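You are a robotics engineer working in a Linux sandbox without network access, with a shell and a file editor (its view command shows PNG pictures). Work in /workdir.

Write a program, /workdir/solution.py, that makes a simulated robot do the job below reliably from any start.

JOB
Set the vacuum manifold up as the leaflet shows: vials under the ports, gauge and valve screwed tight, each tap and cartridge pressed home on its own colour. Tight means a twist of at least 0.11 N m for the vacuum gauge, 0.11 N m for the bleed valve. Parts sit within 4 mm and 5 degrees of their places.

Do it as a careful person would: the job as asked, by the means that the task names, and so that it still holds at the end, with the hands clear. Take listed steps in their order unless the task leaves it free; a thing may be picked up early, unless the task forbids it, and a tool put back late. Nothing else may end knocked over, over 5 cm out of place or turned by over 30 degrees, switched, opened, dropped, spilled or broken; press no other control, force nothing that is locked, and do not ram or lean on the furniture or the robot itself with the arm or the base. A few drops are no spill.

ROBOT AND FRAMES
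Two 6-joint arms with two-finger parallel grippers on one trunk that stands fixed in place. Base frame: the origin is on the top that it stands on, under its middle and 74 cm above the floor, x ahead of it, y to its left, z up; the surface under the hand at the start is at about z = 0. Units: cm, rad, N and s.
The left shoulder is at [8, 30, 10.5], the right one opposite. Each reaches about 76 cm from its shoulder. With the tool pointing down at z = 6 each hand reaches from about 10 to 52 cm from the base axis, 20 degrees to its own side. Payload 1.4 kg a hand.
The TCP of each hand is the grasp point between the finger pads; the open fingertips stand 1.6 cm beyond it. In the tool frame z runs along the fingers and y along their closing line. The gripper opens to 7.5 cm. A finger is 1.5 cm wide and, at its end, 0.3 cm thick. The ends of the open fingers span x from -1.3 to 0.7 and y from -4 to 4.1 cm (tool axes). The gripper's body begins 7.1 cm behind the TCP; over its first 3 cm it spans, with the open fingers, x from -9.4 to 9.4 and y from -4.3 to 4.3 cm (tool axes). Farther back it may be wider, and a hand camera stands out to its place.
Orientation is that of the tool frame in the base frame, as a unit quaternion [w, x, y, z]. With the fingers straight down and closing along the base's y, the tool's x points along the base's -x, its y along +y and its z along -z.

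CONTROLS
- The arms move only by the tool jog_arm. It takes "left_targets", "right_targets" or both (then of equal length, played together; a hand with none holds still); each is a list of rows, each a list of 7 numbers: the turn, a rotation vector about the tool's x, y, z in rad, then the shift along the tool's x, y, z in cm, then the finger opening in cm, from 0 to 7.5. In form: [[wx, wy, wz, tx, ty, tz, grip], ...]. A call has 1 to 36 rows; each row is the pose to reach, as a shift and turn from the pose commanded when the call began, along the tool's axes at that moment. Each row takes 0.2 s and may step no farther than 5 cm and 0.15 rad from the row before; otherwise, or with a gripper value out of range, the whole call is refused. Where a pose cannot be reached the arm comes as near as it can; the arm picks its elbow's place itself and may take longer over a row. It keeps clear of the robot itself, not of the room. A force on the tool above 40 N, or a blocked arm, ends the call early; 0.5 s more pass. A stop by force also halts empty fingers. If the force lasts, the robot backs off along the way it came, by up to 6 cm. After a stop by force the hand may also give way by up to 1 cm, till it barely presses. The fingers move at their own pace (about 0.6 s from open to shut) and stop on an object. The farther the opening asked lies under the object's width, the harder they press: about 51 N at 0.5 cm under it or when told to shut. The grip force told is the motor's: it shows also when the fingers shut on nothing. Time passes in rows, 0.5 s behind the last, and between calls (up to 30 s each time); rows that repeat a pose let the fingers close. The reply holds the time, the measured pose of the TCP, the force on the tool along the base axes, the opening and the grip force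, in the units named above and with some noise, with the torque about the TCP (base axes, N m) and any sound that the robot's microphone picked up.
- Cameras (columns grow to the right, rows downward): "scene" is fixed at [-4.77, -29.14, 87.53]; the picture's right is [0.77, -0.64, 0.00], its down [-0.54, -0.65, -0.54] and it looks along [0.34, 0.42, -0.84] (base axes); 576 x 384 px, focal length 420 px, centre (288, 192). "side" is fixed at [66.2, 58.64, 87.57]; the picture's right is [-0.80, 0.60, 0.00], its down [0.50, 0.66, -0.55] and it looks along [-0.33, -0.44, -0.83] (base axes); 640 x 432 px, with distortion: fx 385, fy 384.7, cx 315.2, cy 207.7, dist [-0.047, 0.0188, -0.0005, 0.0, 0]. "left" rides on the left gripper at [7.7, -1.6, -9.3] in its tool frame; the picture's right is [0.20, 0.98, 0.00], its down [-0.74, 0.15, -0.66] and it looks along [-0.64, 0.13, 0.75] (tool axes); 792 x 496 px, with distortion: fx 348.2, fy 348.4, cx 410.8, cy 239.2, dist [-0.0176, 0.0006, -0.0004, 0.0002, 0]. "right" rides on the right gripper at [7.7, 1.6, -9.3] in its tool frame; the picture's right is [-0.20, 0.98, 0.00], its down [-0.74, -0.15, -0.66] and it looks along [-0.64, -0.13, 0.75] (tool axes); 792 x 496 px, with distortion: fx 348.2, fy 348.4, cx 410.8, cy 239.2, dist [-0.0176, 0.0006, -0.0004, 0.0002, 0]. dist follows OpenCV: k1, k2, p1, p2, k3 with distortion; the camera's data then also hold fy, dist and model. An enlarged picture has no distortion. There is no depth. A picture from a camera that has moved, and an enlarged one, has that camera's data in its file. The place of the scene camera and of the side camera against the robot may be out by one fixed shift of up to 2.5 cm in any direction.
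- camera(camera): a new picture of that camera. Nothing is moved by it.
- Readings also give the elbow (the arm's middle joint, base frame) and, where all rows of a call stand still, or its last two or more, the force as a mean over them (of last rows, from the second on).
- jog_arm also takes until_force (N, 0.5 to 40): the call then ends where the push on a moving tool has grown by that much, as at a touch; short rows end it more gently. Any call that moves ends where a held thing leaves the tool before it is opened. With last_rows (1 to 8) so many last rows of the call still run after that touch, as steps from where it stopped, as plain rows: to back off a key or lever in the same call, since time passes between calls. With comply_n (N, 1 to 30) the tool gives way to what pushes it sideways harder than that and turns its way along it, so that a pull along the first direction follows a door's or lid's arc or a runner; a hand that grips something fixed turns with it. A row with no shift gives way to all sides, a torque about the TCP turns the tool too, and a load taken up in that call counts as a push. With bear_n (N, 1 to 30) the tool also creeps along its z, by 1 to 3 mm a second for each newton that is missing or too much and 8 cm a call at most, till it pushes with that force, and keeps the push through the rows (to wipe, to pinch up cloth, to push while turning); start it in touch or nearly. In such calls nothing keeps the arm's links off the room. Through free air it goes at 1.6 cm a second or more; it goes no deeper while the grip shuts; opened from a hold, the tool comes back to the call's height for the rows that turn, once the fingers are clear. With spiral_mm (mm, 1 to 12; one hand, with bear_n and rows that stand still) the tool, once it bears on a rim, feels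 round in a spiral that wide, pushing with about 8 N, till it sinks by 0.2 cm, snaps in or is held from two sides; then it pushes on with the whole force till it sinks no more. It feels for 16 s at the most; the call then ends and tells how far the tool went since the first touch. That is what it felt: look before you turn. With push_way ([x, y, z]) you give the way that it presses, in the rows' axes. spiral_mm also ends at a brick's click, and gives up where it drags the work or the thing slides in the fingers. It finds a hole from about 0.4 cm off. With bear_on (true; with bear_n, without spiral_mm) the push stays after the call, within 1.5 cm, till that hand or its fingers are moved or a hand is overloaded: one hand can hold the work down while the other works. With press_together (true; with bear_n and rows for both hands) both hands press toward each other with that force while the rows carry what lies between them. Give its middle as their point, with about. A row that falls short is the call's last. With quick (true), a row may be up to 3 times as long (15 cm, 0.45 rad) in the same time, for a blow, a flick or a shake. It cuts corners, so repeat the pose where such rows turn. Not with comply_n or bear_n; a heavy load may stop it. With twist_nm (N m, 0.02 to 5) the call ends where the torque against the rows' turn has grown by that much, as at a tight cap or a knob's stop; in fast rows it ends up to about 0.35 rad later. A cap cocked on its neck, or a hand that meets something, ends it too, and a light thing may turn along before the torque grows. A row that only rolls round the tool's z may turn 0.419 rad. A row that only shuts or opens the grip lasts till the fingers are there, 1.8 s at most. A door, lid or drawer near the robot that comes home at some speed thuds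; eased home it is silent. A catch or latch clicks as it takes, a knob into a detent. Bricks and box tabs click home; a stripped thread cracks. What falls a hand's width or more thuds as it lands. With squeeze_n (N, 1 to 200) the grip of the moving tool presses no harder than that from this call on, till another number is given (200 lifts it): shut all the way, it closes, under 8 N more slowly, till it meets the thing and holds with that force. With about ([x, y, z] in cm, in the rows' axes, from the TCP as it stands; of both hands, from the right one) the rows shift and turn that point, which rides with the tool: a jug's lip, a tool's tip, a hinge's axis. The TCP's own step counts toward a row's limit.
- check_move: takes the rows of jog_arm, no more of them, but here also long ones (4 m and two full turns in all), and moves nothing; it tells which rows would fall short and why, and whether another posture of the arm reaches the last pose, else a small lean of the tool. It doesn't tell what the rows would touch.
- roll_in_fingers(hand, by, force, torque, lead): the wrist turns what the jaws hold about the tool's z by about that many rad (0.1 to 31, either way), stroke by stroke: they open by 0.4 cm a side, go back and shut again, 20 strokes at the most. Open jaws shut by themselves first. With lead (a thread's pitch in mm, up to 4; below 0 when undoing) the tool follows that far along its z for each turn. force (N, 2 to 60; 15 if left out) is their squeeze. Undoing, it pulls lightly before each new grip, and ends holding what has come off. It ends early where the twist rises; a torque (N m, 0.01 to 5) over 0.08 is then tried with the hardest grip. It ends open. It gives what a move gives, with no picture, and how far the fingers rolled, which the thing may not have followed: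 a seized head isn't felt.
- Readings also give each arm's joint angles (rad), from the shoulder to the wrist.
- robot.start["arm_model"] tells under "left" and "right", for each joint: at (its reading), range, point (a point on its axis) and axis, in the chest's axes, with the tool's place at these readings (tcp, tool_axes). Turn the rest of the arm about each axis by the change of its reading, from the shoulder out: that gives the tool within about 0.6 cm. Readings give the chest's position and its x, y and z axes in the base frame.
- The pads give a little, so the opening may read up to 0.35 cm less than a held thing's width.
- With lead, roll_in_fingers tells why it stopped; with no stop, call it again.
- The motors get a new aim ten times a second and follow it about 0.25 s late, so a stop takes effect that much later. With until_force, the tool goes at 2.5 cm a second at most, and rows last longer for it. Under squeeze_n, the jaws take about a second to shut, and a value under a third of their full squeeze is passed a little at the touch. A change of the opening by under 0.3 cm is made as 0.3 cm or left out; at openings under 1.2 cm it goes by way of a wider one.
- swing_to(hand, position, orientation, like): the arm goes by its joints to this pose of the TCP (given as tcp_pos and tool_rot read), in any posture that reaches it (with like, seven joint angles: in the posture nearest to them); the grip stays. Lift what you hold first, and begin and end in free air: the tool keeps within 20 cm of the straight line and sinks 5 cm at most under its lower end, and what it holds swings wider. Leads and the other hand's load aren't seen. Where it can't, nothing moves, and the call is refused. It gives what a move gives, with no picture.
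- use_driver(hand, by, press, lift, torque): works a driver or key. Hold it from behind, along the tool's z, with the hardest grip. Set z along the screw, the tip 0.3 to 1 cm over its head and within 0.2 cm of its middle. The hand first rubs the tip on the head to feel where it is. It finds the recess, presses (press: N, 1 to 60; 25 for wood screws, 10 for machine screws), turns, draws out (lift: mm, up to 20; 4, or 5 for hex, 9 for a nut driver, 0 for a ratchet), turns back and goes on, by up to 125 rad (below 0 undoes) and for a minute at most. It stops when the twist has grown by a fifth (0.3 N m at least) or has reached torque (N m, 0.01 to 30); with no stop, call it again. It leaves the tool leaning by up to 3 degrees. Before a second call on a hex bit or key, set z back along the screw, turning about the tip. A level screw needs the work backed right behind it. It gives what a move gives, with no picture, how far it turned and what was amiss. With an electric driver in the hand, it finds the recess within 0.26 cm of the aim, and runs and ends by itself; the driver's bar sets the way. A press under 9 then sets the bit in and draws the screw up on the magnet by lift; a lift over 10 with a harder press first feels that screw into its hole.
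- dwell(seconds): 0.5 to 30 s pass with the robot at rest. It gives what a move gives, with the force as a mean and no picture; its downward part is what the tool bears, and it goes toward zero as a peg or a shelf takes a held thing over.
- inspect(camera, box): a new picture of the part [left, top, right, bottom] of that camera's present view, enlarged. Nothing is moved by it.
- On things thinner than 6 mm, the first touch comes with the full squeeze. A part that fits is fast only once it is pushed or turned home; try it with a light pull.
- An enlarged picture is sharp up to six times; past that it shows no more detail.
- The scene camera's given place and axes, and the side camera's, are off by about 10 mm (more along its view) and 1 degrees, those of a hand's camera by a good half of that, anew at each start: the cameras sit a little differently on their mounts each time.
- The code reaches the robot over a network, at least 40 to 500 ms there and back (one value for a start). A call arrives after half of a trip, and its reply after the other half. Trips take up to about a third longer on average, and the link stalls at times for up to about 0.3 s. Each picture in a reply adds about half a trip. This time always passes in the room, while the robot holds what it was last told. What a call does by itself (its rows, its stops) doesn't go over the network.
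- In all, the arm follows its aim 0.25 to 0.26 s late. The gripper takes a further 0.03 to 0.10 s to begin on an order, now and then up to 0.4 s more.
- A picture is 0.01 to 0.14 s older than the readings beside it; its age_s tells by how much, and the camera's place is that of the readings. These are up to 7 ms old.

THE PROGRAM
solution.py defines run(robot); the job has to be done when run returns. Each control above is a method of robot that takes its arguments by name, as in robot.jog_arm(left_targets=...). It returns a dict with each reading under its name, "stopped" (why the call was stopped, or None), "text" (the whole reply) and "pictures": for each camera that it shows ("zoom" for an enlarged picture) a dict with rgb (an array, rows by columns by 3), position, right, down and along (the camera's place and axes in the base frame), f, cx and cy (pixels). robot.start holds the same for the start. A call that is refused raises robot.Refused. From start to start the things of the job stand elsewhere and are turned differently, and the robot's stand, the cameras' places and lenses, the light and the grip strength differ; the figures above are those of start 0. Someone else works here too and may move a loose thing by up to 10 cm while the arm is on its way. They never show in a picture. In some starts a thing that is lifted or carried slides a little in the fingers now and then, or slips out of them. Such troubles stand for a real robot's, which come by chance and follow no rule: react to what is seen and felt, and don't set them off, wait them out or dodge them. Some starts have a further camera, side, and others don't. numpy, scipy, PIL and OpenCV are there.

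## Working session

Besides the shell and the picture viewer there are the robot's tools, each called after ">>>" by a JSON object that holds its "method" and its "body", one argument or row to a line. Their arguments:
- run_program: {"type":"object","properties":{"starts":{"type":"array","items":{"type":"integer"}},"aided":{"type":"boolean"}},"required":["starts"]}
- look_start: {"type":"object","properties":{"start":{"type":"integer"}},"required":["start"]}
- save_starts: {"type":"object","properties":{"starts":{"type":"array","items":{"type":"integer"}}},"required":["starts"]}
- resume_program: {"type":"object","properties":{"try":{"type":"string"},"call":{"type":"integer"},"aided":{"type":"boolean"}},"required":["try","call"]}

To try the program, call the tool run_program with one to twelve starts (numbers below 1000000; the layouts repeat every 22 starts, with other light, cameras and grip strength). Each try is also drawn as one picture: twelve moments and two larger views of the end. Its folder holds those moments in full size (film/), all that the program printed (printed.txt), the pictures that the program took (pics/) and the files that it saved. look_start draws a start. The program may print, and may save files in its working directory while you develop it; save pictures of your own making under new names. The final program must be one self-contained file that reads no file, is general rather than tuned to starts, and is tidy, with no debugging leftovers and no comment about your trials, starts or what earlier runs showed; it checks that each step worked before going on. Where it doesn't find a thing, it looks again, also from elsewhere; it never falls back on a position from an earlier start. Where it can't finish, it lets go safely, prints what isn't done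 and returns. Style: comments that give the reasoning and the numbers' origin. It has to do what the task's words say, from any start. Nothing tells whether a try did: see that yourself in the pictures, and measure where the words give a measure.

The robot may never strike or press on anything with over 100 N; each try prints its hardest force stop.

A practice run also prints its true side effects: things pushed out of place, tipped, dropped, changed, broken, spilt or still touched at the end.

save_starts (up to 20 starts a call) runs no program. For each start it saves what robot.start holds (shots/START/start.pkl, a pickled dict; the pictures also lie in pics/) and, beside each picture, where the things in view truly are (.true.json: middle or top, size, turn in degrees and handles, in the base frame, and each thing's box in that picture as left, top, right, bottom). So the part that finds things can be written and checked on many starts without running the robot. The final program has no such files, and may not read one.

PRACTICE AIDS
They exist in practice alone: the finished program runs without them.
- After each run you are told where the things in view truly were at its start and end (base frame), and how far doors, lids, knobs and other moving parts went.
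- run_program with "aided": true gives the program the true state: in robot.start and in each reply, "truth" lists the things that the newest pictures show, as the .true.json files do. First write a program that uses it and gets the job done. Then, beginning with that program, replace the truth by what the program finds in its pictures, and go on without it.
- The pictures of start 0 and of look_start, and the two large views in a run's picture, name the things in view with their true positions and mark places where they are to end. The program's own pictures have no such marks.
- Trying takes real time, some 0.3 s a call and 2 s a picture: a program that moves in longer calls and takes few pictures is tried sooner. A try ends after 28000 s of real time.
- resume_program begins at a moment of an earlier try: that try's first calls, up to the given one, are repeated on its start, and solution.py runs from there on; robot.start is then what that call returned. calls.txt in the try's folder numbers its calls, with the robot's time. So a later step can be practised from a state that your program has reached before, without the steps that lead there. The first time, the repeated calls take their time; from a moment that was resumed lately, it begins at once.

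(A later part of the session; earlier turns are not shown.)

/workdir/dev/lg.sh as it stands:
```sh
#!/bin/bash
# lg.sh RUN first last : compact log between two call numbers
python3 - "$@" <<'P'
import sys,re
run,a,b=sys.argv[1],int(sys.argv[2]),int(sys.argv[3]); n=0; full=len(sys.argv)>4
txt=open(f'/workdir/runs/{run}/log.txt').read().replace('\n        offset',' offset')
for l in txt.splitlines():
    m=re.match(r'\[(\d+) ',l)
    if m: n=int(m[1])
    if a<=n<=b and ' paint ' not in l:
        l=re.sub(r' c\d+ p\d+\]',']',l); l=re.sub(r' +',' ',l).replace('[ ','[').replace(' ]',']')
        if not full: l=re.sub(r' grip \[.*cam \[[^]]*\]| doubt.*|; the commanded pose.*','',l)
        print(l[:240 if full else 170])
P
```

```bash
cd /workdir; cat src/f_arm.py
```

```text
from e_world import *  #dev


# ======================================================================================
# Moving a soft arm with friction to a fraction of a millimetre
# ======================================================================================

# Measured on the arms, joint by joint.
STIFFNESS = np.array([80, 80, 80, 10, 10, 10.0])                        # N m for each rad that a joint lags
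PLAY = np.array([0.0039, 0.001, 0.0004, 0.0012, 0.0015, 0.0021])        # rad by which a link trails its motor
# A motor trails its aim (rad) by its friction, by an offset, and by a sag that grows with the lever of the weight.
LAG = np.array([[0.0063, 0, 0], [0.0106, -0.006, 0.017], [0.0135, -0.005, 0.005], [0.013, -0.001, -0.002],
                [0.015, 0, 0], [0.014, 0, 0]])
FLEX = 0.085            # under a load, a link gives way against its motor by this share of the motor's lag
MOST_WIND = np.array([0.2, 0.2, 0.2, 0.5, 0.5, 0.5])                    # rad of lag, beyond which the arm counts as blocked
WEIGHTS = {"cover": 3.4, "rack": 1.5, "gauge": 0.8, "valve": 0.8}       # N, by the sag that they cause
SCATTER = 0.0035        # rad. Joints stick and slip, so any move ends about this far off, and no smaller one can be made.


class Trouble(Exception):
    """A step did not go as planned. The job looks again and tries anew."""


class NoWay(Trouble):
    """A move that cannot be made. Nothing has moved."""


class Stopped(Trouble):
    """The robot has ended a move early."""


class Arm:
    """q: the joints' angles less their play. aim: the joints of the pose that was last commanded."""

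    def __init__(self, robot, model):
        self.robot, self.model, self.side = robot, model, model.side
        self.lag, self.lag_doubt = LAG.copy(), np.tile(np.diag([0.002, 0.006, 0.009]) ** 2, (6, 1, 1))
        self.way = np.zeros(6)
        self.q = self.read = self.aim = joints_of(self.side, robot.start[self.side + "_joint angles"])
        self.grip, self.adrift, self.load = 7.5, True, None
        self.snaps = 0                      # how often a push fit was heard to take, less how often one came out
        self.planned = []                   # postures that the other arm is to keep clear of
        self.parked = np.array([1.25 * (self.side == "left"), -0.45, 1.4, 1.2, 0, 0])
        self.take(robot.start)

    def take(self, reply):
        read = joints_of(self.side, reply[self.side + "_joint angles"])
        pull, friction, moved = self.aim - self.sag(read) - read, self.lag[:, 0], read - self.read
        self.way = np.where((np.abs(pull) > 0.6 * friction) & (np.abs(moved) > 2 * PLAY), np.sign(pull),
                            np.clip(self.way + moved / PLAY, -1, 1))
        strain = pull - np.clip(pull, -friction, friction) + self.bearing(read)
        self.read, self.q = read, read - PLAY * self.way - FLEX * strain
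        self.opening = reply[self.side + "_opening"]
        self.force, self.torque = (np.array(reply[self.side + name]) for name in ("_wrist_force", "_torque"))
        heard = str(reply.get("heard"))
        self.snaps += len(re.findall("snap|click", heard)) - heard.count("pop")

    @property
    def tool(self):
        return self.model.tool(self.q)

    def lag_terms(self, q, way):
        return np.c_[way, np.ones(6), np.r_[0, self.model.weight(q), 0, 0]]

    def wind(self, q, point):
        """By how much each joint has to be wound up for each newton that a point on the tool presses down with."""
        return -jacobian(self.side, q, point)[..., 5, :] / 100 / STIFFNESS

    def strength(self, q, point):
        """How hard that point can press (N)."""
        wind = self.wind(q, point)
        room = np.minimum(np.where(wind > 0, Q_HIGH - q, q - Q_LOW) - 0.02, MOST_WIND)
        return (np.maximum(room, 0.02) / (np.abs(wind) + 1e-6)).min(-1)

    def bearing(self, q):
        """The wind that bears the load's weight."""
        weight = 0 if self.load is None else WEIGHTS.get(self.load.kind, 0)
        return -weight * self.wind(q, apply(inv(self.load.grip), 2.4 * EZ)) if weight else np.zeros(6)

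    def sag(self, q):
        return (self.lag * self.lag_terms(q, np.zeros(6))).sum(1) + self.bearing(q)

    def links(self, F, margins):
        out = []
        for k, radius in zip((1, 2, 3), LINK_RADIUS + np.array(margins)):
            out += [rod(F[k][:3, 3], F[k + 1][:3, 3], radius), cone(-radius, radius, radius).moved(F[k + 1])]
        return out

    def solids(self, q=None):
        """What of the arm hides things from a camera."""
        F = self.model.frames(self.q if q is None else q)
        hand = hand_solids(round(self.opening, 1)) + [box((0, 10.6), span(3.6), (-13, -9.7))]
        return self.links(F, [0, 0, 0]) + [s.moved(F[-1]) for s in hand]

    def berth(self, q):
        """What the other arm keeps out of. The robot itself refuses to bring a wrist within 5 cm of an upper arm."""
        F = self.model.frames(q)
        load = [] if self.load is None else self.load.shape.placed(F[-1] @ inv(self.load.grip))
        hand = box((-11.5, 13), span(8), (-17, TIP + 2)).moved(F[-1])
        return self.links(F, [5, 3, 2.5]) + [cone(-10, 8, 9).moved(F[0]), hand] + load

    def anchor(self, q=None):
        """Rows count from the commanded pose, which is not told after a stop. A swing sets it anew."""
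        q = np.clip(self.read + self.sag(self.read) if q is None else q, Q_LOW + 0.004, Q_HIGH - 0.004)
        M = forward(self.side, q)
        try:
            self.take(self.robot.swing_to(hand=self.side, position=M[:3, 3].tolist(), like=reading_of(self.side, q),
                                          orientation=np.roll(Rotation.from_matrix(M[:3, :3]).as_quat(), 1).tolist()))
        except self.robot.Refused:      # the stop has left the command at about the measured pose
            q = self.read
        self.aim, self.adrift = q, False

    def jog(self, rows, aim, **options):
        """Send rows that end at the joint angles aim. Where they are cut short, the commanded pose is not known."""
        rows = np.c_[rows, np.full(len(rows), self.grip)].tolist()
        try:
            reply, self.aim = self.robot.jog_arm(**{self.side + "_targets": rows}, **options), aim
        except self.robot.Refused as refusal:
            raise NoWay(f"the robot refused: {refusal}")
        short = re.search(r"short by ([\d.]+) cm and ([\d.]+) rad", reply["text"])
        stopped = reply["stopped"] or short and (float(short[1]) > 0.3 or float(short[2]) > 0.04)
        if stopped:
            self.aim = joints_of(self.side, reply[self.side + "_joint angles"])
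        self.adrift |= bool(short or stopped)
        self.take(reply)
        if stopped:
            raise Stopped(f"the {self.side} arm stopped: {reply['stopped'] or short[0]}")

    def send(self, aims, **options):
        """Command these joint angles, one row each, with more rows between them where a step is too long."""
        aims = np.vstack([self.aim, np.clip(aims, Q_LOW + 0.004, Q_HIGH - 0.004)])
        while True:
            poses = forward(self.side, aims)
            steps = to_twist(inv(poses[:-1]) @ poses[1:])
            long = np.flatnonzero((norm(steps[:, :3], axis=1) > 0.135) | (norm(steps[:, 3:], axis=1) > 4.8))
            if not len(long):
                break
            aims = np.insert(aims, long + 1, (aims[long] + aims[long + 1]) / 2, 0)
        at = 0
        while at < len(aims) - 1:
            rows = to_twist(inv(poses[at]) @ poses[at:at + 37])
            fits = norm(np.diff(rows[:, :3], axis=0), axis=1) < 0.149      # far round, rotation vectors part faster
            rows = rows[1:1 + (len(fits) if fits.all() else fits.argmin())]
            at += len(rows)
            self.jog(rows, aims[at], **options)

    def follow(self, Q, free=True, **options):
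        """Lead the joints through the angles Q, each by as much as it trails. free: nothing will be touched."""
        if self.adrift:
            self.anchor()
        lead = self.lag[:, 0] + PLAY
        start = last = self.q
        way, aims = np.clip((self.aim - self.sag(start) - start) / lead, -1, 1), []
        for q in Q:
            way, last = np.clip(way + 2 * (q - last) / SCATTER, -1, 1), q
            aims.append(q + self.sag(q) + FLEX * self.bearing(q) + lead * way)
        self.send(aims, **options)
        if free and not self.adrift:        # a Kalman filter for each joint learns its lag from where it has come to rest
            travelled = np.abs(np.array(Q) - start).max(0)
            self.lag_doubt[:, 1, 1] += (0.002 + 0.01 * min(travelled.max(), 0.4)) ** 2
            lags = self.aim - self.read - self.bearing(self.read)
            for j, terms in enumerate(self.lag_terms(self.read, way)):
                # A lag that is far off the usual one means that the arm has touched something after all.
                if abs(way[j]) == 1 and travelled[j] > SCATTER and abs(lags[j] - LAG[j] @ terms) < 0.035:
                    shared = self.lag_doubt[j] @ terms
                    gain = shared / (terms @ shared + SCATTER ** 2)
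                    self.lag[j] += gain * (lags[j] - self.lag[j] @ terms)
                    self.lag_doubt[j] -= np.outer(gain, shared)

    def line(self, M, step=0.5):
        """Joint angles along the straight line from the tool's pose to M."""
        move = to_twist(inv(self.tool) @ M)
        count = int(max(norm(move[3:]) / step, norm(move[:3]) / (0.08 * step))) + 1
        Q, room = self.model.solve(self.tool @ from_twist(np.outer(np.arange(1, count + 1) / count, move)))
        if room[-1] < -0.03:
            raise NoWay(f"the {self.side} arm cannot reach there")
        return np.clip(Q, Q_LOW, Q_HIGH)

    def move(self, M, step=0.5, free=True):
        self.follow(self.line(M, step), free)

    def miss(self, M, point):
        """How far a point on the tool is from where it would be at the tool pose M."""
        return apply(self.tool, point) - apply(M, point)

    def settle(self, M, point, within, tries, height=0.3, free=True):
        """Bring a point on the tool to where it is at the tool pose M. height: how much that counts against sideways.
        Each joint that moves brings its scatter in, so only those are moved that do more good than that."""
        weights = np.array([4, 4, 4, 1, 1, height])
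        for _ in range(tries):
            error = np.r_[to_twist(M @ inv(self.tool))[:3], -self.miss(M, point)] * weights
            if norm(error) < within:
                break
            J, steps = jacobian(self.side, self.q, point) * weights[:, None], []
            for used in np.array(list(itertools.product((0, 1), repeat=6)))[1:]:
                step = np.linalg.solve((J * used).T @ (J * used) + np.eye(6), (J * used).T @ error)
                steps.append((norm(error - J @ step) ** 2 + norm(0.7 * SCATTER * J * used) ** 2, step))
            left, step = min(steps, key=lambda s: s[0])
            if left > norm(error) ** 2:
                break
            self.follow([np.clip(self.q + step, Q_LOW, Q_HIGH)] * 2, free)
        return self.miss(M, point)

    def push(self, forces, point, q=None):
        """Press straight down with a point of the tool that is in touch, in the posture q, with one force (N) after
        the other. Each joint is wound up by its own share of the torque, so no part of the push goes sideways."""
        if self.adrift:
            self.anchor()
        q, aims = self.q if q is None else q, [self.aim]
        for force in forces:
            wind = min(force, self.strength(q, point)) * self.wind(q, point)
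            aim = q + self.sag(q) + (1 + FLEX) * wind + np.clip(wind / 0.02, -1, 1) * self.lag[:, 0] / 2
            aims += list(np.linspace(aims[-1], aim, 3 + int(np.abs(aim - aims[-1]).max() / 0.06))[1:])
        self.send(aims[1:])

    def set_grip(self, opening, squeeze=None):
        self.grip = float(np.clip(opening, 0, 7.5))
        self.jog(np.zeros((2, 6)), self.aim, **({} if squeeze is None else {"squeeze_n": squeeze}))
```

```bash
cd /workdir; dev/lg.sh 015_start54 200 300 | cut -c1-200
```

```text
[200 t446] SAID left hand out of reach, approached as far as the arm can: row 4 (row 4: the arm would meet the robot's body; short by 1.2 cm and 0.052 rad)
[200 t446] press 23 of 46 [-0.25 -0.21 -0.54] [-0.5 -0.5 18.6] lean [0.3 2. 0.3] open 0.97 snaps 0
[202 t449] SAID left hand out of reach, approached as far as the arm can: row 6 (row 6: the arm would meet the robot's body; short by 1.6 cm and 0.07 rad)
[202 t449] press 27 of 46 [-0.26 -0.29 -0.65] [0.1 -2.3 22.1] lean [0.3 2.1 0.2] open 0.97 snaps 0
[204 t452] SAID left hand out of reach, approached as far as the arm can: row 6 (row 6: the arm would meet the robot's body; short by 1.7 cm and 0.087 rad) heard: snap
[204 t452] press 31 of 46 [-0.26 -0.25 -0.69] [3.9 0.3 21.5] lean [0.2 0.6 -0.1] open 0.97 snaps 1
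[206 t454] eased [-0.08 -0.05 0.07] [1.9 1.5 4.2]
[207 t455] SAID left hand out of reach, approached as far as the arm can: row 1 (row 1: the arm can't take that pose from this posture; short by 0.0 cm and 0.07 rad)
[207 t455] TROUBLE the left arm stopped: short by 0.0 cm and 0.07 rad
[213 t474] PLAN green tap 12.1
[215 t479] take green tap right slant 90 width 3.58 open 4.1 askew 0 score 0.98 41 moved [0.1 -0.17 0.] at [43.76 -10.54 0.63]
[219 t484] close on [0.08 -0.16 0.01] [0.1 -0.1 0.] spare 0.25
[220 t485] opening 3.51 want 3.58
[222 t487] in hand 0.79 62 [0.8 1.1 -0.8 0.16 -0.03 0.02] opening 3.51
[222 t487] stage green tap 9 cost 5.3 [19. -5.34 0.59] slope 0.0
[224 t494] in hand 0.73 88 [0. -1.5 0.1 0.05 0.01 -0.04] opening 3.51
[227 t500] PLAN green tap 4.0
[230 t508] take green tap right slant 48 width 1.12 open 2.9 askew 0 score 0.89 76 moved [0.31 -0.23 0.02] at [19. -5.34 0.59]
[232 t511] close on [0.03 -0.02 -0.08] [0.03 -0.02 -0.08] spare 0.9
[233 t512] opening 1.05 want 1.12
[235 t514] in hand 0.61 57 [0.3 2.5 0.1 0.12 -0.01 0.03] opening 1.05
[237 t527] post left 130 8 worth 0.59 far 23 up 0.65
[239 t527] measure [(0.36, 58, 0), (0.68, 186, 0), (0.55, 308, 0), (0.65, 69, 1)] offset [-0.05 0.33 2.1] tilt [0.7 -2.] yaw -141.2
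[244 t534] peck 0 start [-0.01 0.02 -0.04] left [-0.17 -0.12 0.24] force [1. 1.7 4.6]
[246 t534] measure [(0.46, 56, 0), (0.61, 134, 0), (0.52, 192, 0), (0.6, 72, 0)] offset [-0.1 -0.01 0.19] tilt [1.1 0.2] yaw -141.0
[247 t535] press 8 of 30 [-0.3 -0.05 0.28] [-7. -4.8 7.] lean [1.2 0.5 -0.1] open 1.05 snaps 0
[248 t538] press 18 of 30 [-0.34 0.03 0.3] [0.2 -0.4 8.1] lean [0.4 1.1 -0.1] open 1.05 snaps 0
[249 t541] SAID heard: snap
[249 t541] press 23 of 30 [-0.25 0.01 0.2] [4. -0.7 9.7] lean [-0.4 1.2 -0.1] open 1.05 snaps 1
[250 t543] eased [-0.23 -0.02 0.19] [5.9 1.7 4.5]
[254 t546] measure [(0.58, 83, 0), (0.69, 121, 0), (0.52, 187, 1), (0.65, 85, 0)] offset [-0.01 0.02 0.04] tilt [-0.5 0.] yaw -141.5
[254 t546] SET green tap
[261 t566] parts [] 0
[261 t566] PLAN yellow tap 1.7
[263 t571] take yellow tap left slant 30 width 1.12 open 2.9 askew 0 score 0.89 54 moved [0.02 0.1 0.03] at [21.75 12.85 13.27]
[266 t576] close on [-0.05 0.03 -0.14] [0. -0.08 0.05] spare 0.9
[267 t578] opening 1.09 want 1.12
[269 t579] in hand 0.52 42 [-0.9 1.6 0.4 0.03 0.04 -0.16] opening 1.09
[270 t581] SAID heard: pop
[271 t587] post right 499 82 worth 1.13 far 31 up 0.21
[273 t587] measure [(0.65, 43, 0), (0.15, 212, 0), (0.13, 223, 1), (0.88, 69, 0)] offset [-0.02 -0.22 2.1] tilt [0.4 2.8] yaw 76.1
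[273 t587] post right stays 435 67 worth 1.64 far 31 up 0.21
[275 t587] measure [(0.62, 45, 0), (0.17, 218, 0), (0.13, 221, 1), (0.91, 69, 0)] offset [-0.04 -0.26 2.1] tilt [0.7 3.] yaw 75.9
[275 t587] TROUBLE the manifold is not where it was seen
[281 t610] big cover 0.39 602 (array([24.06, 16.04]), 1)
[281 t610] big cover 0.39 602 (array([24.06, 16.04]), 1)
[283 t625] post right 445 51 worth 0.85 far 32 up 0.2
[285 t625] measure [(1.0, 43, 0), (0.23, 141, 34), (0.08, 195, 1), (0.64, 72, 1)] offset [0.17 0.01 2.21] tilt [-0.9 -0.3] yaw 21.8
[285 t625] post right stays 400 59 worth 1.33 far 32 up 0.2
[287 t625] measure [(1.0, 43, 0), (0.23, 139, 34), (0.09, 197, 1), (0.64, 72, 1)] offset [0.19 0.01 2.2] tilt [-0.8 -0.3] yaw 21.8
[287 t625] TROUBLE the manifold is not where it was seen
[290 t639] big cover 0.38 325 (array([24.28, 16.37]), -1)
[293 t653] big cover 0.26 641 (array([23.99, 15.83]), 1)
[295 t656] TROUBLE the manifold was not found
[295 t656] stage yellow tap 9 cost 9.6 [36.5 59.66 0.59] slope 0.0
[298 t666] in hand 0.95 43 [0.2 0.2 -0.1 0.03 0. -0.06] opening 1.09
```

```bash
cd /workdir; cat dev/harness.py; cat dev/tv.py; ls runs/015_start54/film; sed -n '200,300p' runs/015_start54/calls.txt | awk '{printf "%s %s %s; ", $1,$2,$4}'
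```

```text
import sys,os,time,pickle,glob,traceback
sys.path[:0]=['/workdir/src','/workdir/dev']
import numpy as np,cv2
np.set_printoptions(precision=2,suppress=True,linewidth=190)
import b_vision
_log=[None]; STATE=dict(clock=0,calls=0,pics=0,until=1300,short=True)
def log(*a):
    if _log[0] is None: _log[0]=open('log.txt','a',buffering=1) if 'runs' in os.getcwd() else sys.stdout
    print(f"[{STATE['calls']} t{STATE['clock']:.0f} c{time.process_time():.0f} p{STATE['pics']}]",*a,file=_log[0])
class Tap:
    def __init__(s,r): s.r=r; s.start=r.start; s.Refused=r.Refused; s.rec=[]
    def __getattr__(s,n):
        def call(**k):
            STATE['calls']+=1; o=getattr(s.r,n)(**k); STATE['clock']=o.get('clock',STATE['clock'])
            if o.get('text') and any(w in o['text'] for w in('leant','sound','heard','click','thud','crack','short by')): log('SAID',said(None,o))
            for p in o.get('pictures',{}).values(): STATE['pics']+=1; p['id']=(os.getcwd(),STATE['pics'])
            if 'runs' in os.getcwd():
                with open('rec.pkl','ab') as f: pickle.dump((STATE['calls'],n,k,{a:b for a,b in o.items() if a not in('pictures','truth')},STATE.get('tag'),{x:a.aim for x,a in STATE.get('arms',{}).items()}),f)
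            if o.get('stopped'): log('STOPPED',n,o['stopped'])
            if 'truth' in o: STATE['truth']=o['truth']
            return o
        return call
_init=b_vision.Picture.__init__
def init(s,data,*a): _init(s,data,*a); s.id=data.get('id')
b_vision.Picture.__init__=init
def getstate(s):
    d=dict(s.__dict__)
    if d.get('id'): d.pop('rgb',None)
    for k in('evidence','depth'): d.pop(k,None)
    return d
def getattr_(s,n):
    if n=='rgb':
        f=sorted((x for x in glob.glob(f'{s.id[0]}/pics/*.png') if not x.split('/')[-1].startswith('000')),key=lambda x:int(x.split('/')[-1].split('_')[0])); s.rgb=cv2.imread(f[s.id[1]-1])[...,::-1].copy(); return s.rgb
    raise AttributeError(n)
b_vision.Picture.__getstate__=getstate; b_vision.Picture.__getattr__=getattr_
class P(pickle.Pickler):
    def persistent_id(s,o):
        if isinstance(o,Tap): return 'robot'
        if isinstance(o,b_vision.Shape): return 'shape'
def save(job,name):
    with open(name+'.pkl','wb') as f: P(f).dump(job)
def restore(path,robot=None,shape=None):
    class U(pickle.Unpickler):
        def persistent_load(s,i): return robot if i=='robot' else None
    job=U(open(path,'rb')).load()
    import c_shapes as C
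    for t in job.world.things.values():
        f=getattr(C,t.kind+'_shape',None)
        if not hasattr(t,'last_pose'): t.last_pose=t.pose if t.pose is not None or getattr(t,'last_seen',None) is None else C.shift(t.last_seen)
        t.snaps=getattr(t,'snaps',0)
        if f: t.shape=f(C.COLOURS[t.colour]) if t.colour else f(); t.pose=t.pose; t.__dict__.pop('balls',None)
    for a in job.arms.values(): a.snaps=getattr(a,'snaps',0)
    job.tank_is_settled=getattr(job,'tank_is_settled',True); job.manifold_is_fresh=getattr(job,'manifold_is_fresh',False)
    return job

def trace(tag,picture,*items):
    if 'runs' in os.getcwd():
        with open('trace.pkl','ab') as f: pickle.dump((STATE['calls'],tag,picture.__getstate__()|dict(robot=None),[(t.name,M) for t,M in items]),f)
def truth(name):
    for t in STATE.get('truth',()):
        if all(w in t.get('name','') for w in name.split() if not w.isdigit()): yield {k:v for k,v in t.items() if k not in('box','size','handles')}
def tw(v): return np.r_[np.degrees(v[:3]).round(1),v[3:].round(2)]
def said(arm,reply=None):
    import re
    return re.sub(r'\b(left|right)_[a-z_ ]+: *(\[[^\]]*\]|[-\d.]+)|chest \w+: *\[.*\]|clock: [\d.]+|\s+',' ',re.sub(r'\w+ joints allow a turn.*?\]','',(reply or arm.reply).get('text',''))).replace('  ','').strip()

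def records(run):
    with open(f'/workdir/runs/{run}/rec.pkl','rb') as f:
        while True:
            try: yield pickle.load(f)
            except EOFError: return

def revive(path,robot):
    import m_job as J
    S=restore(path,robot); old=S.arms
    S.world.arms=S.arms={side:J.Arm(robot,a.model) for side,a in old.items()}
    for side,a in S.arms.items():
        o=old[side]; a.grip,a.load,a.way,a.q=o.grip,o.load,o.way,a.read-J.PLAY*o.way
        if hasattr(o,'lag'): a.lag,a.lag_doubt,a.aim,a.adrift=o.lag,o.lag_doubt,o.aim,o.adrift
        else: a.aim,a.adrift=o.aim,o.adrift
        if a.load is not None: a.load.holder=a
        a.parked=getattr(o,'parked',a.parked)
    for t in S.world.things.values(): t.misses=getattr(t,'misses',0); t.presses=getattr(t,'presses',0); t.regrips=getattr(t,'regrips',0); t.last_seen=getattr(t,'last_seen',None)
    STATE['pics']=len(robot.start.get('pictures',{})); S.make_places(); STATE['calls']=int(path.split('/s')[-1][:-4])
    return S
# tv.py RUN first last [cols] : sheet of the traced fits of calls first..last
from sv import *
import c_shapes as C
def shape(name):
    w=name.split(); 
    if w[0] in COLOURS: return getattr(C,w[1]+'_shape')(COLOURS[w[0]])
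    return getattr(C,w[0]+'_shape')()
def traces(run):
    with open(f'/workdir/runs/{run}/trace.pkl','rb') as f:
        while True:
            try: yield pickle.load(f)
            except EOFError: return
def pic(d): p=Picture.__new__(Picture); p.__dict__.update(d); return p
if __name__=='__main__':
    run=sys.argv[1]; want=[]
    for a in sys.argv[2].split(','): want+=range(int(a.split('-')[0]),int(a.split('-')[-1])+1)
    cols=int(sys.argv[3]) if len(sys.argv)>3 else 2; k=1.5/cols if cols>1 else 1; G={}
    for call,tag,d,items in traces(run):
        if call in want: G.setdefault(call,[pic(d),[],[]]); G[call][1]+=items; G[call][2].append(tag)
    ims=[]
    for call,(p,items,tags) in G.items():
        im=cv2.resize(p.rgb[...,::-1],None,fx=k,fy=k,interpolation=cv2.INTER_AREA)
        for name,M in items if len(sys.argv)<5 else ():
            o=Outline(p,shape(name),M)
            if len(o.uv):
                off,ok=o.match(max(2,.1*o.scale))
                for u,g,f in zip(o.uv,ok,off): cv2.circle(im,tuple((u*k*16).round().astype(int).tolist()),14,(0,255,0) if g and abs(f)<max(1,.05*o.scale) else (255,0,255),-1,cv2.LINE_AA,4)
        ims.append(label(cv2.resize(im,(int(792*k),int(496*k))),f'{call} {p.side} '+'; '.join(tags)))
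    os.system('rm -f /workdir/v/a.png'); sheet(ims,cols)
00_0s.png
01_44s.png
02_71s.png
03_119s.png
04_208s.png
05_266s.png
06_377s.png
07_473s.png
08_665s.png
09_930s.png
10_1032s.png
11_1205s.png
200 446.5 jog_arm; 201 447.4 swing_to; 202 449.2 jog_arm; 203 450.1 swing_to; 204 451.9 jog_arm; 205 452.8 swing_to; 206 453.8 jog_arm; 207 455.2 jog_arm; 208 456.2 jog_arm; 209 457.1 swing_to; 210 458.2 jog_arm; 211 464.9 jog_arm; 212 472.8 jog_arm; 213 474.2 jog_arm; 214 478.7 jog_arm; 215 478.8 inspect; 216 480.8 jog_arm; 217 481.7 jog_arm; 218 483.1 jog_arm; 219 484.1 jog_arm; 220 485.3 jog_arm; 221 487.0 jog_arm; 222 487.1 inspect; 223 494.4 jog_arm; 224 494.5 inspect; 225 496.8 jog_arm; 226 498.0 jog_arm; 227 500.3 jog_arm; 228 502.9 jog_arm; 229 508.1 jog_arm; 230 508.2 inspect; 231 509.6 jog_arm; 232 511.0 jog_arm; 233 512.4 jog_arm; 234 514.3 jog_arm; 235 514.4 inspect; 236 520.6 jog_arm; 237 527.1 jog_arm; 238 527.2 inspect; 239 527.4 inspect; 240 528.5 jog_arm; 241 529.5 jog_arm; 242 530.5 jog_arm; 243 531.5 jog_arm; 244 533.5 jog_arm; 245 533.5 inspect; 246 533.8 inspect; 247 535.2 jog_arm; 248 538.0 jog_arm; 249 541.4 jog_arm; 250 542.6 jog_arm; 251 543.8 jog_arm; 252 546.0 jog_arm; 253 546.1 inspect; 254 546.3 inspect; 255 553.4 jog_arm; 256 560.3 jog_arm; 257 560.4 camera; 258 562.6 jog_arm; 259 562.7 camera; 260 565.8 jog_arm; 261 565.9 camera; 262 571.2 jog_arm; 263 571.3 inspect; 264 573.5 jog_arm; 265 575.1 jog_arm; 266 576.1 jog_arm; 267 577.7 jog_arm; 268 579.3 jog_arm; 269 579.4 inspect; 270 581.4 jog_arm; 271 586.6 jog_arm; 272 586.7 inspect; 273 587.0 inspect; 274 587.5 inspect; 275 587.8 inspect; 276 593.2 jog_arm; 277 599.8 jog_arm; 278 599.9 camera; 279 606.4 jog_arm; 280 610.2 jog_arm; 281 610.2 camera; 282 618.4 jog_arm; 283 625.1 jog_arm; 284 625.2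 inspect; 285 625.5 inspect; 286 625.9 inspect; 287 626.2 inspect; 288 633.1 jog_arm; 289 639.3 jog_arm; 290 639.4 camera; 291 647.6 jog_arm; 292 653.4 jog_arm; 293 653.5 camera; 294 656.3 jog_arm; 295 656.4 camera; 296 664.7 jog_arm; 297 665.5 jog_arm; 298 665.6 inspect; 299 667.9 jog_arm; 300 669.1 jog_arm; 
```

```bash
cd /workdir; grep -A14 Traceback runs/015_start53/log.txt | tail -8 | cut -c1-160; grep -A24 Traceback runs/015_start54/log.txt | grep -v "^ *[~^]" | tail -12| cut -c1-160; echo; dev/lg.sh 015_start46 140 283 | cut -c1-150 | grep -v "post\|close on\|opening 1.* want"
```

```text
  File "solution.py", line 3329, in do_step
    self.advance(parts)
    ~~~~~~~~~~~~^^^^^^^
  File "solution.py", line 3266, in advance
    return self.fit_in(arm, options.tool[0]) if options and np.isfinite(options.cost[0]) else self.stage(arm)
           ~~~~~~~~~~~^^^^^^^^^^^^^^^^^^^^^^
  File "solution.py", line 3160, in fit_in
    (self.set_in if part.kind in KINDS else self.lower_plate)(arm, tool)
    self.recover(trouble)
  File "solution.py", line 3305, in recover
    self.seek_manifold()
  File "solution.py", line 3242, in seek_manifold
    self.search([top], P, 2, 0 if top is self.tank else before[2, 3])
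  File "solution.py", line 2280, in search
    self.find_big(thing, low - 8, high + 8, foot)
  File "solution.py", line 2260, in find_big
    guesses = tank_guesses(views, low, high) if thing is self.tank else plate_guesses(thing, views, low, high, foot)
  File "solution.py", line 1824, in plate_guesses
    found = edge_guesses(views, [shift(*low[:2], foot + edges[0, 2])], high - low, edges, 0.35, np.radians(np.arange(0, 360, 3)))
  File "solution.py", line 1807, in edge_guesses

[140 t397] measure [(0.7, 285, 0), (0.0, 0, 0), (0.0, 0, 0), (0.83, 204, 0), (0.42, 175, 1), (0.59, 279, 0)] offset [-0.04 0.03 -0.02] tilt [0.9 0.1] 
[140 t397] SET cover
[140 t397] PLAN yellow tap 6.8
[143 t410] take yellow tap left slant 48 width 1.12 open 3.9 askew 25 score 0.85 94 moved [-0.12 0.07 0.03] at [32.22 -17.98 0.62]
[149 t420] opening 0.96 want 1.12
[151 t422] in hand 0.49 45 [0.1 0.5 -0.1 0.04 -0.02 0.06] opening 0.96
[156 t438] measure [(0.45, 47, 0), (0.8, 164, 1), (0.56, 239, 4), (0.22, 93, 0)] offset [-0.42 -0.17 1.26] tilt [-0.8 -0.1] yaw -143.8
[158 t443] peck 0 start [-0.06 0.05 0.05] left [-0.27 0.24 1.28] force [0.3 0.1 5.5]
[160 t443] measure [(0.45, 47, 0), (0.85, 172, 1), (0.59, 235, 3), (0.36, 94, 2)] offset [-0.32 0.23 1.02] tilt [2. -0.7] yaw -143.2
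[166 t452] peck 1 start [-0.13 0.14 0.09] left [-0.13 0.24 1.01] force [-1.3 1.1 5.2]
[168 t452] measure [(0.38, 48, 0), (0.81, 164, 0), (0.61, 224, 3), (0.36, 91, 0)] offset [-0.22 0.2 0.99] tilt [2.7 -1.] yaw -143.2
[172 t459] peck 2 start [0.03 -0.01 -0.23] left [-0.03 0.17 0.98] force [0. 1. 6.8]
[174 t459] measure [(0.28, 47, 0), (0.84, 155, 1), (0.6, 221, 3), (0.27, 90, 0)] offset [-0.07 0.07 0.98] tilt [2.4 0.2] yaw -143.3
[176 t464] peck 3 start [0. -0.05 0.04] left [0.45 -0.28 0.25] force [-1.5 2.4 3.9]
[178 t464] measure [(0.51, 47, 0), (0.81, 135, 0), (0.6, 215, 3), (0.37, 79, 0)] offset [0.32 -0.27 0.33] tilt [1.2 0.9] yaw -142.9
[179 t467] press 8 of 31 [0.33 -0.24 0.37] [-3.7 1. 5.8] lean [-1.2 -0.6 -0.] open 0.93 snaps 0
[180 t469] press 18 of 31 [0.37 -0.21 0.38] [-2.1 1.7 5.9] lean [-0.4 0.4 0.] open 0.9 snaps 0
[181 t473] press 23 of 31 [0.37 -0.21 0.39] [0.7 1. 5.8] lean [-0. 0.9 0.] open 0.9 snaps 0
[182 t477] press 27 of 31 [0.38 -0.23 0.35] [2.1 -0.4 7.3] lean [0.1 1. 0.1] open 0.9 snaps 0
[183 t480] STOPPED jog_arm stopped in row 11 (left hand): the arm was blocked
[183 t480] press 31 of 31 [0.54 -0.23 0.1] [0.7 0.8 3.2] lean [0.7 0.7 0.2] open 0.9 snaps 0
[185 t486] press 29 of 31 [0.45 -0.19 0.29] [-2.5 0.4 7.] lean [0.2 0.9 0.1] open 0.9 snaps 0
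[186 t490] press 29 of 31 [0.42 -0.26 0.33] [0.4 -1.2 7.4] lean [-0.8 -0.7 0.1] open 0.9 snaps 0
[187 t494] press 29 of 32 [0.43 -0.19 0.31] [2.1 1.2 7.4] lean [-0.4 -1. 0.1] open 0.9 snaps 0
[188 t498] press 29 of 32 [0.44 -0.17 0.3] [1.4 1.5 6.6] lean [1.5 -0.2 -0.] open 0.9 snaps 0
[189 t500] eased [0.44 -0.18 0.27] [4.3 -1.5 2.3]
[190 t501] SAID heard: thud stops so far: 1
[193 t503] measure [(0.17, 69, 0), (0.84, 134, 0), (0.6, 218, 4), (0.1, 91, 0)] offset [0.04 0.06 -0.] tilt [-0.1 -0.1] yaw -142.9
[195 t503] measure [(0.17, 69, 0), (0.85, 134, 0), (0.6, 218, 3), (0.1, 90, 0)] offset [0.04 0.05 -0.01] tilt [-0.2 -0.1] yaw -142.9
[195 t503] TROUBLE the yellow tap does not sit in its place
[195 t503] PLAN green tap 8.2
[198 t518] take green tap right slant 78 width 1.12 open 1.6 askew 0 score 0.94 109 moved [-0.08 -0. 0.01] at [37.02 -9.51 0.65]
[206 t530] opening 0.93 want 1.12
[208 t531] in hand 0.73 86 [0. 3.2 -0.4 -0.01 0.01 -0.] opening 0.93
[213 t545] measure [(0.0, 0, 0), (0.63, 19, 5), (0.44, 294, 1), (0.43, 74, 2)] offset [-0.08 0.6 1.92] tilt [-1.4 -0.3] yaw 75.6
[216 t548] measure [(0.0, 0, 0), (0.6, 20, 1), (0.46, 291, 1), (0.72, 81, 3)] offset [-0.51 0.1 1.19] tilt [7.1 0.7] yaw 75.7
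[219 t550] measure [(0.0, 0, 0), (0.7, 23, 0), (0.46, 307, 1), (0.75, 81, 0)] offset [-0.52 0.28 1.58] tilt [2.8 -0.8] yaw 75.1
[224 t558] peck 0 start [-0.57 -0.36 -0.62] left [-0.35 1.02 0.06] force [-1.1 -5.7 8.1]
[226 t558] measure [(0.0, 0, 0), (1.0, 6, 0), (0.46, 300, 2), (0.75, 80, 1)] offset [-0.76 1.04 0.05] tilt [1.7 -0.4] yaw 76.8
[232 t567] peck 1 start [-0.89 -0.45 -1.28] left [-0.37 0.81 0.09] force [-2.2 -6.9 12.2]
[234 t567] measure [(0.0, 0, 0), (1.0, 5, 0), (0.46, 290, 1), (0.69, 74, 0)] offset [-0.53 0.73 0.17] tilt [0.1 -0.4] yaw 77.6
[240 t576] peck 2 start [-0.76 -0.43 -1.38] left [-0.35 0.65 0.27] force [-0.7 -6.8 11.]
[242 t576] measure [(0.0, 0, 0), (0.8, 5, 0), (0.44, 289, 1), (0.73, 75, 0)] offset [-0.59 0.69 0.16] tilt [1. 0.] yaw 76.8
[248 t586] peck 3 start [-0.27 -0.28 -1.08] left [0.09 -0.03 0.91] force [-1.8 -4.7 10.6]
[250 t586] measure [(0.0, 0, 0), (0.0, 0, 0), (0.44, 272, 1), (0.84, 82, 0)] offset [-0.09 -0.21 0.88] tilt [-0.3 4.5] yaw 76.8
[256 t594] peck 4 start [-0.11 -0.28 -1.14] left [-0.23 0.48 0.28] force [-1.1 -6.4 12.4]
[258 t594] measure [(0.0, 0, 0), (0.0, 0, 0), (0.45, 280, 0), (0.44, 70, 0)] offset [-0.45 0.41 0.29] tilt [0.7 1.7] yaw 76.1
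[264 t604] peck 5 start [-0.18 -0.15 -0.97] left [-0.5 0.01 0.34] force [-2.3 -0.2 12.4]
[266 t604] measure [(0.0, 0, 0), (0.0, 0, 0), (0.44, 275, 0), (0.49, 72, 0)] offset [-0.63 -0.09 0.37] tilt [0. 2.6] yaw 76.3
[272 t613] peck 6 start [-0.51 -0.33 -1.44] left [-0.03 0.21 0.41] force [-2.5 -8.7 14.7]
[274 t613] measure [(0.0, 0, 0), (0.0, 0, 0), (0.42, 267, 1), (0.51, 71, 0)] offset [-0.46 0.16 0.39] tilt [0.9 1.6] yaw 75.4
[280 t622] peck 7 start [-0.32 -0.31 -1.6] left [-0.46 0.36 0.49] force [-1.7 -3.6 13.7]
[282 t622] measure [(0.0, 0, 0), (0.0, 0, 0), (0.44, 278, 0), (0.56, 77, 1)] offset [-0.73 0.25 0.53] tilt [2. 3.1] yaw 75.9
[283 t624] TROUBLE the green tap does not go in
[283 t624] stage green tap 11 cost 5.4 [21.5 11.59 0.59] slope 0.0
```

```bash
cd /workdir; grep -A24 Traceback runs/015_start53/log.txt | grep -v "^ *[~^]" | grep -m1 -B8 "Error" | cut -c1-160;  grep -A34 Traceback runs/015_start54/log.txt | grep -v "^ *[~^]" | grep -m1 -B4 "Error"| cut -c1-160; cd dev; python tv.py 015_start46 159,160,177,178,225,226 2
```

```text
  File "solution.py", line 1807, in edge_guesses
    maps = np.array([ndimage.gaussian_filter(fused(views, apply(M, grid), edge_directions)[..., 0], 0.6) for M in planes])
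  File "solution.py", line 1757, in fused
    return (total / weights).reshape(P.shape[:-1] + (-1,))
AttributeError: 'float' object has no attribute 'reshape'
```

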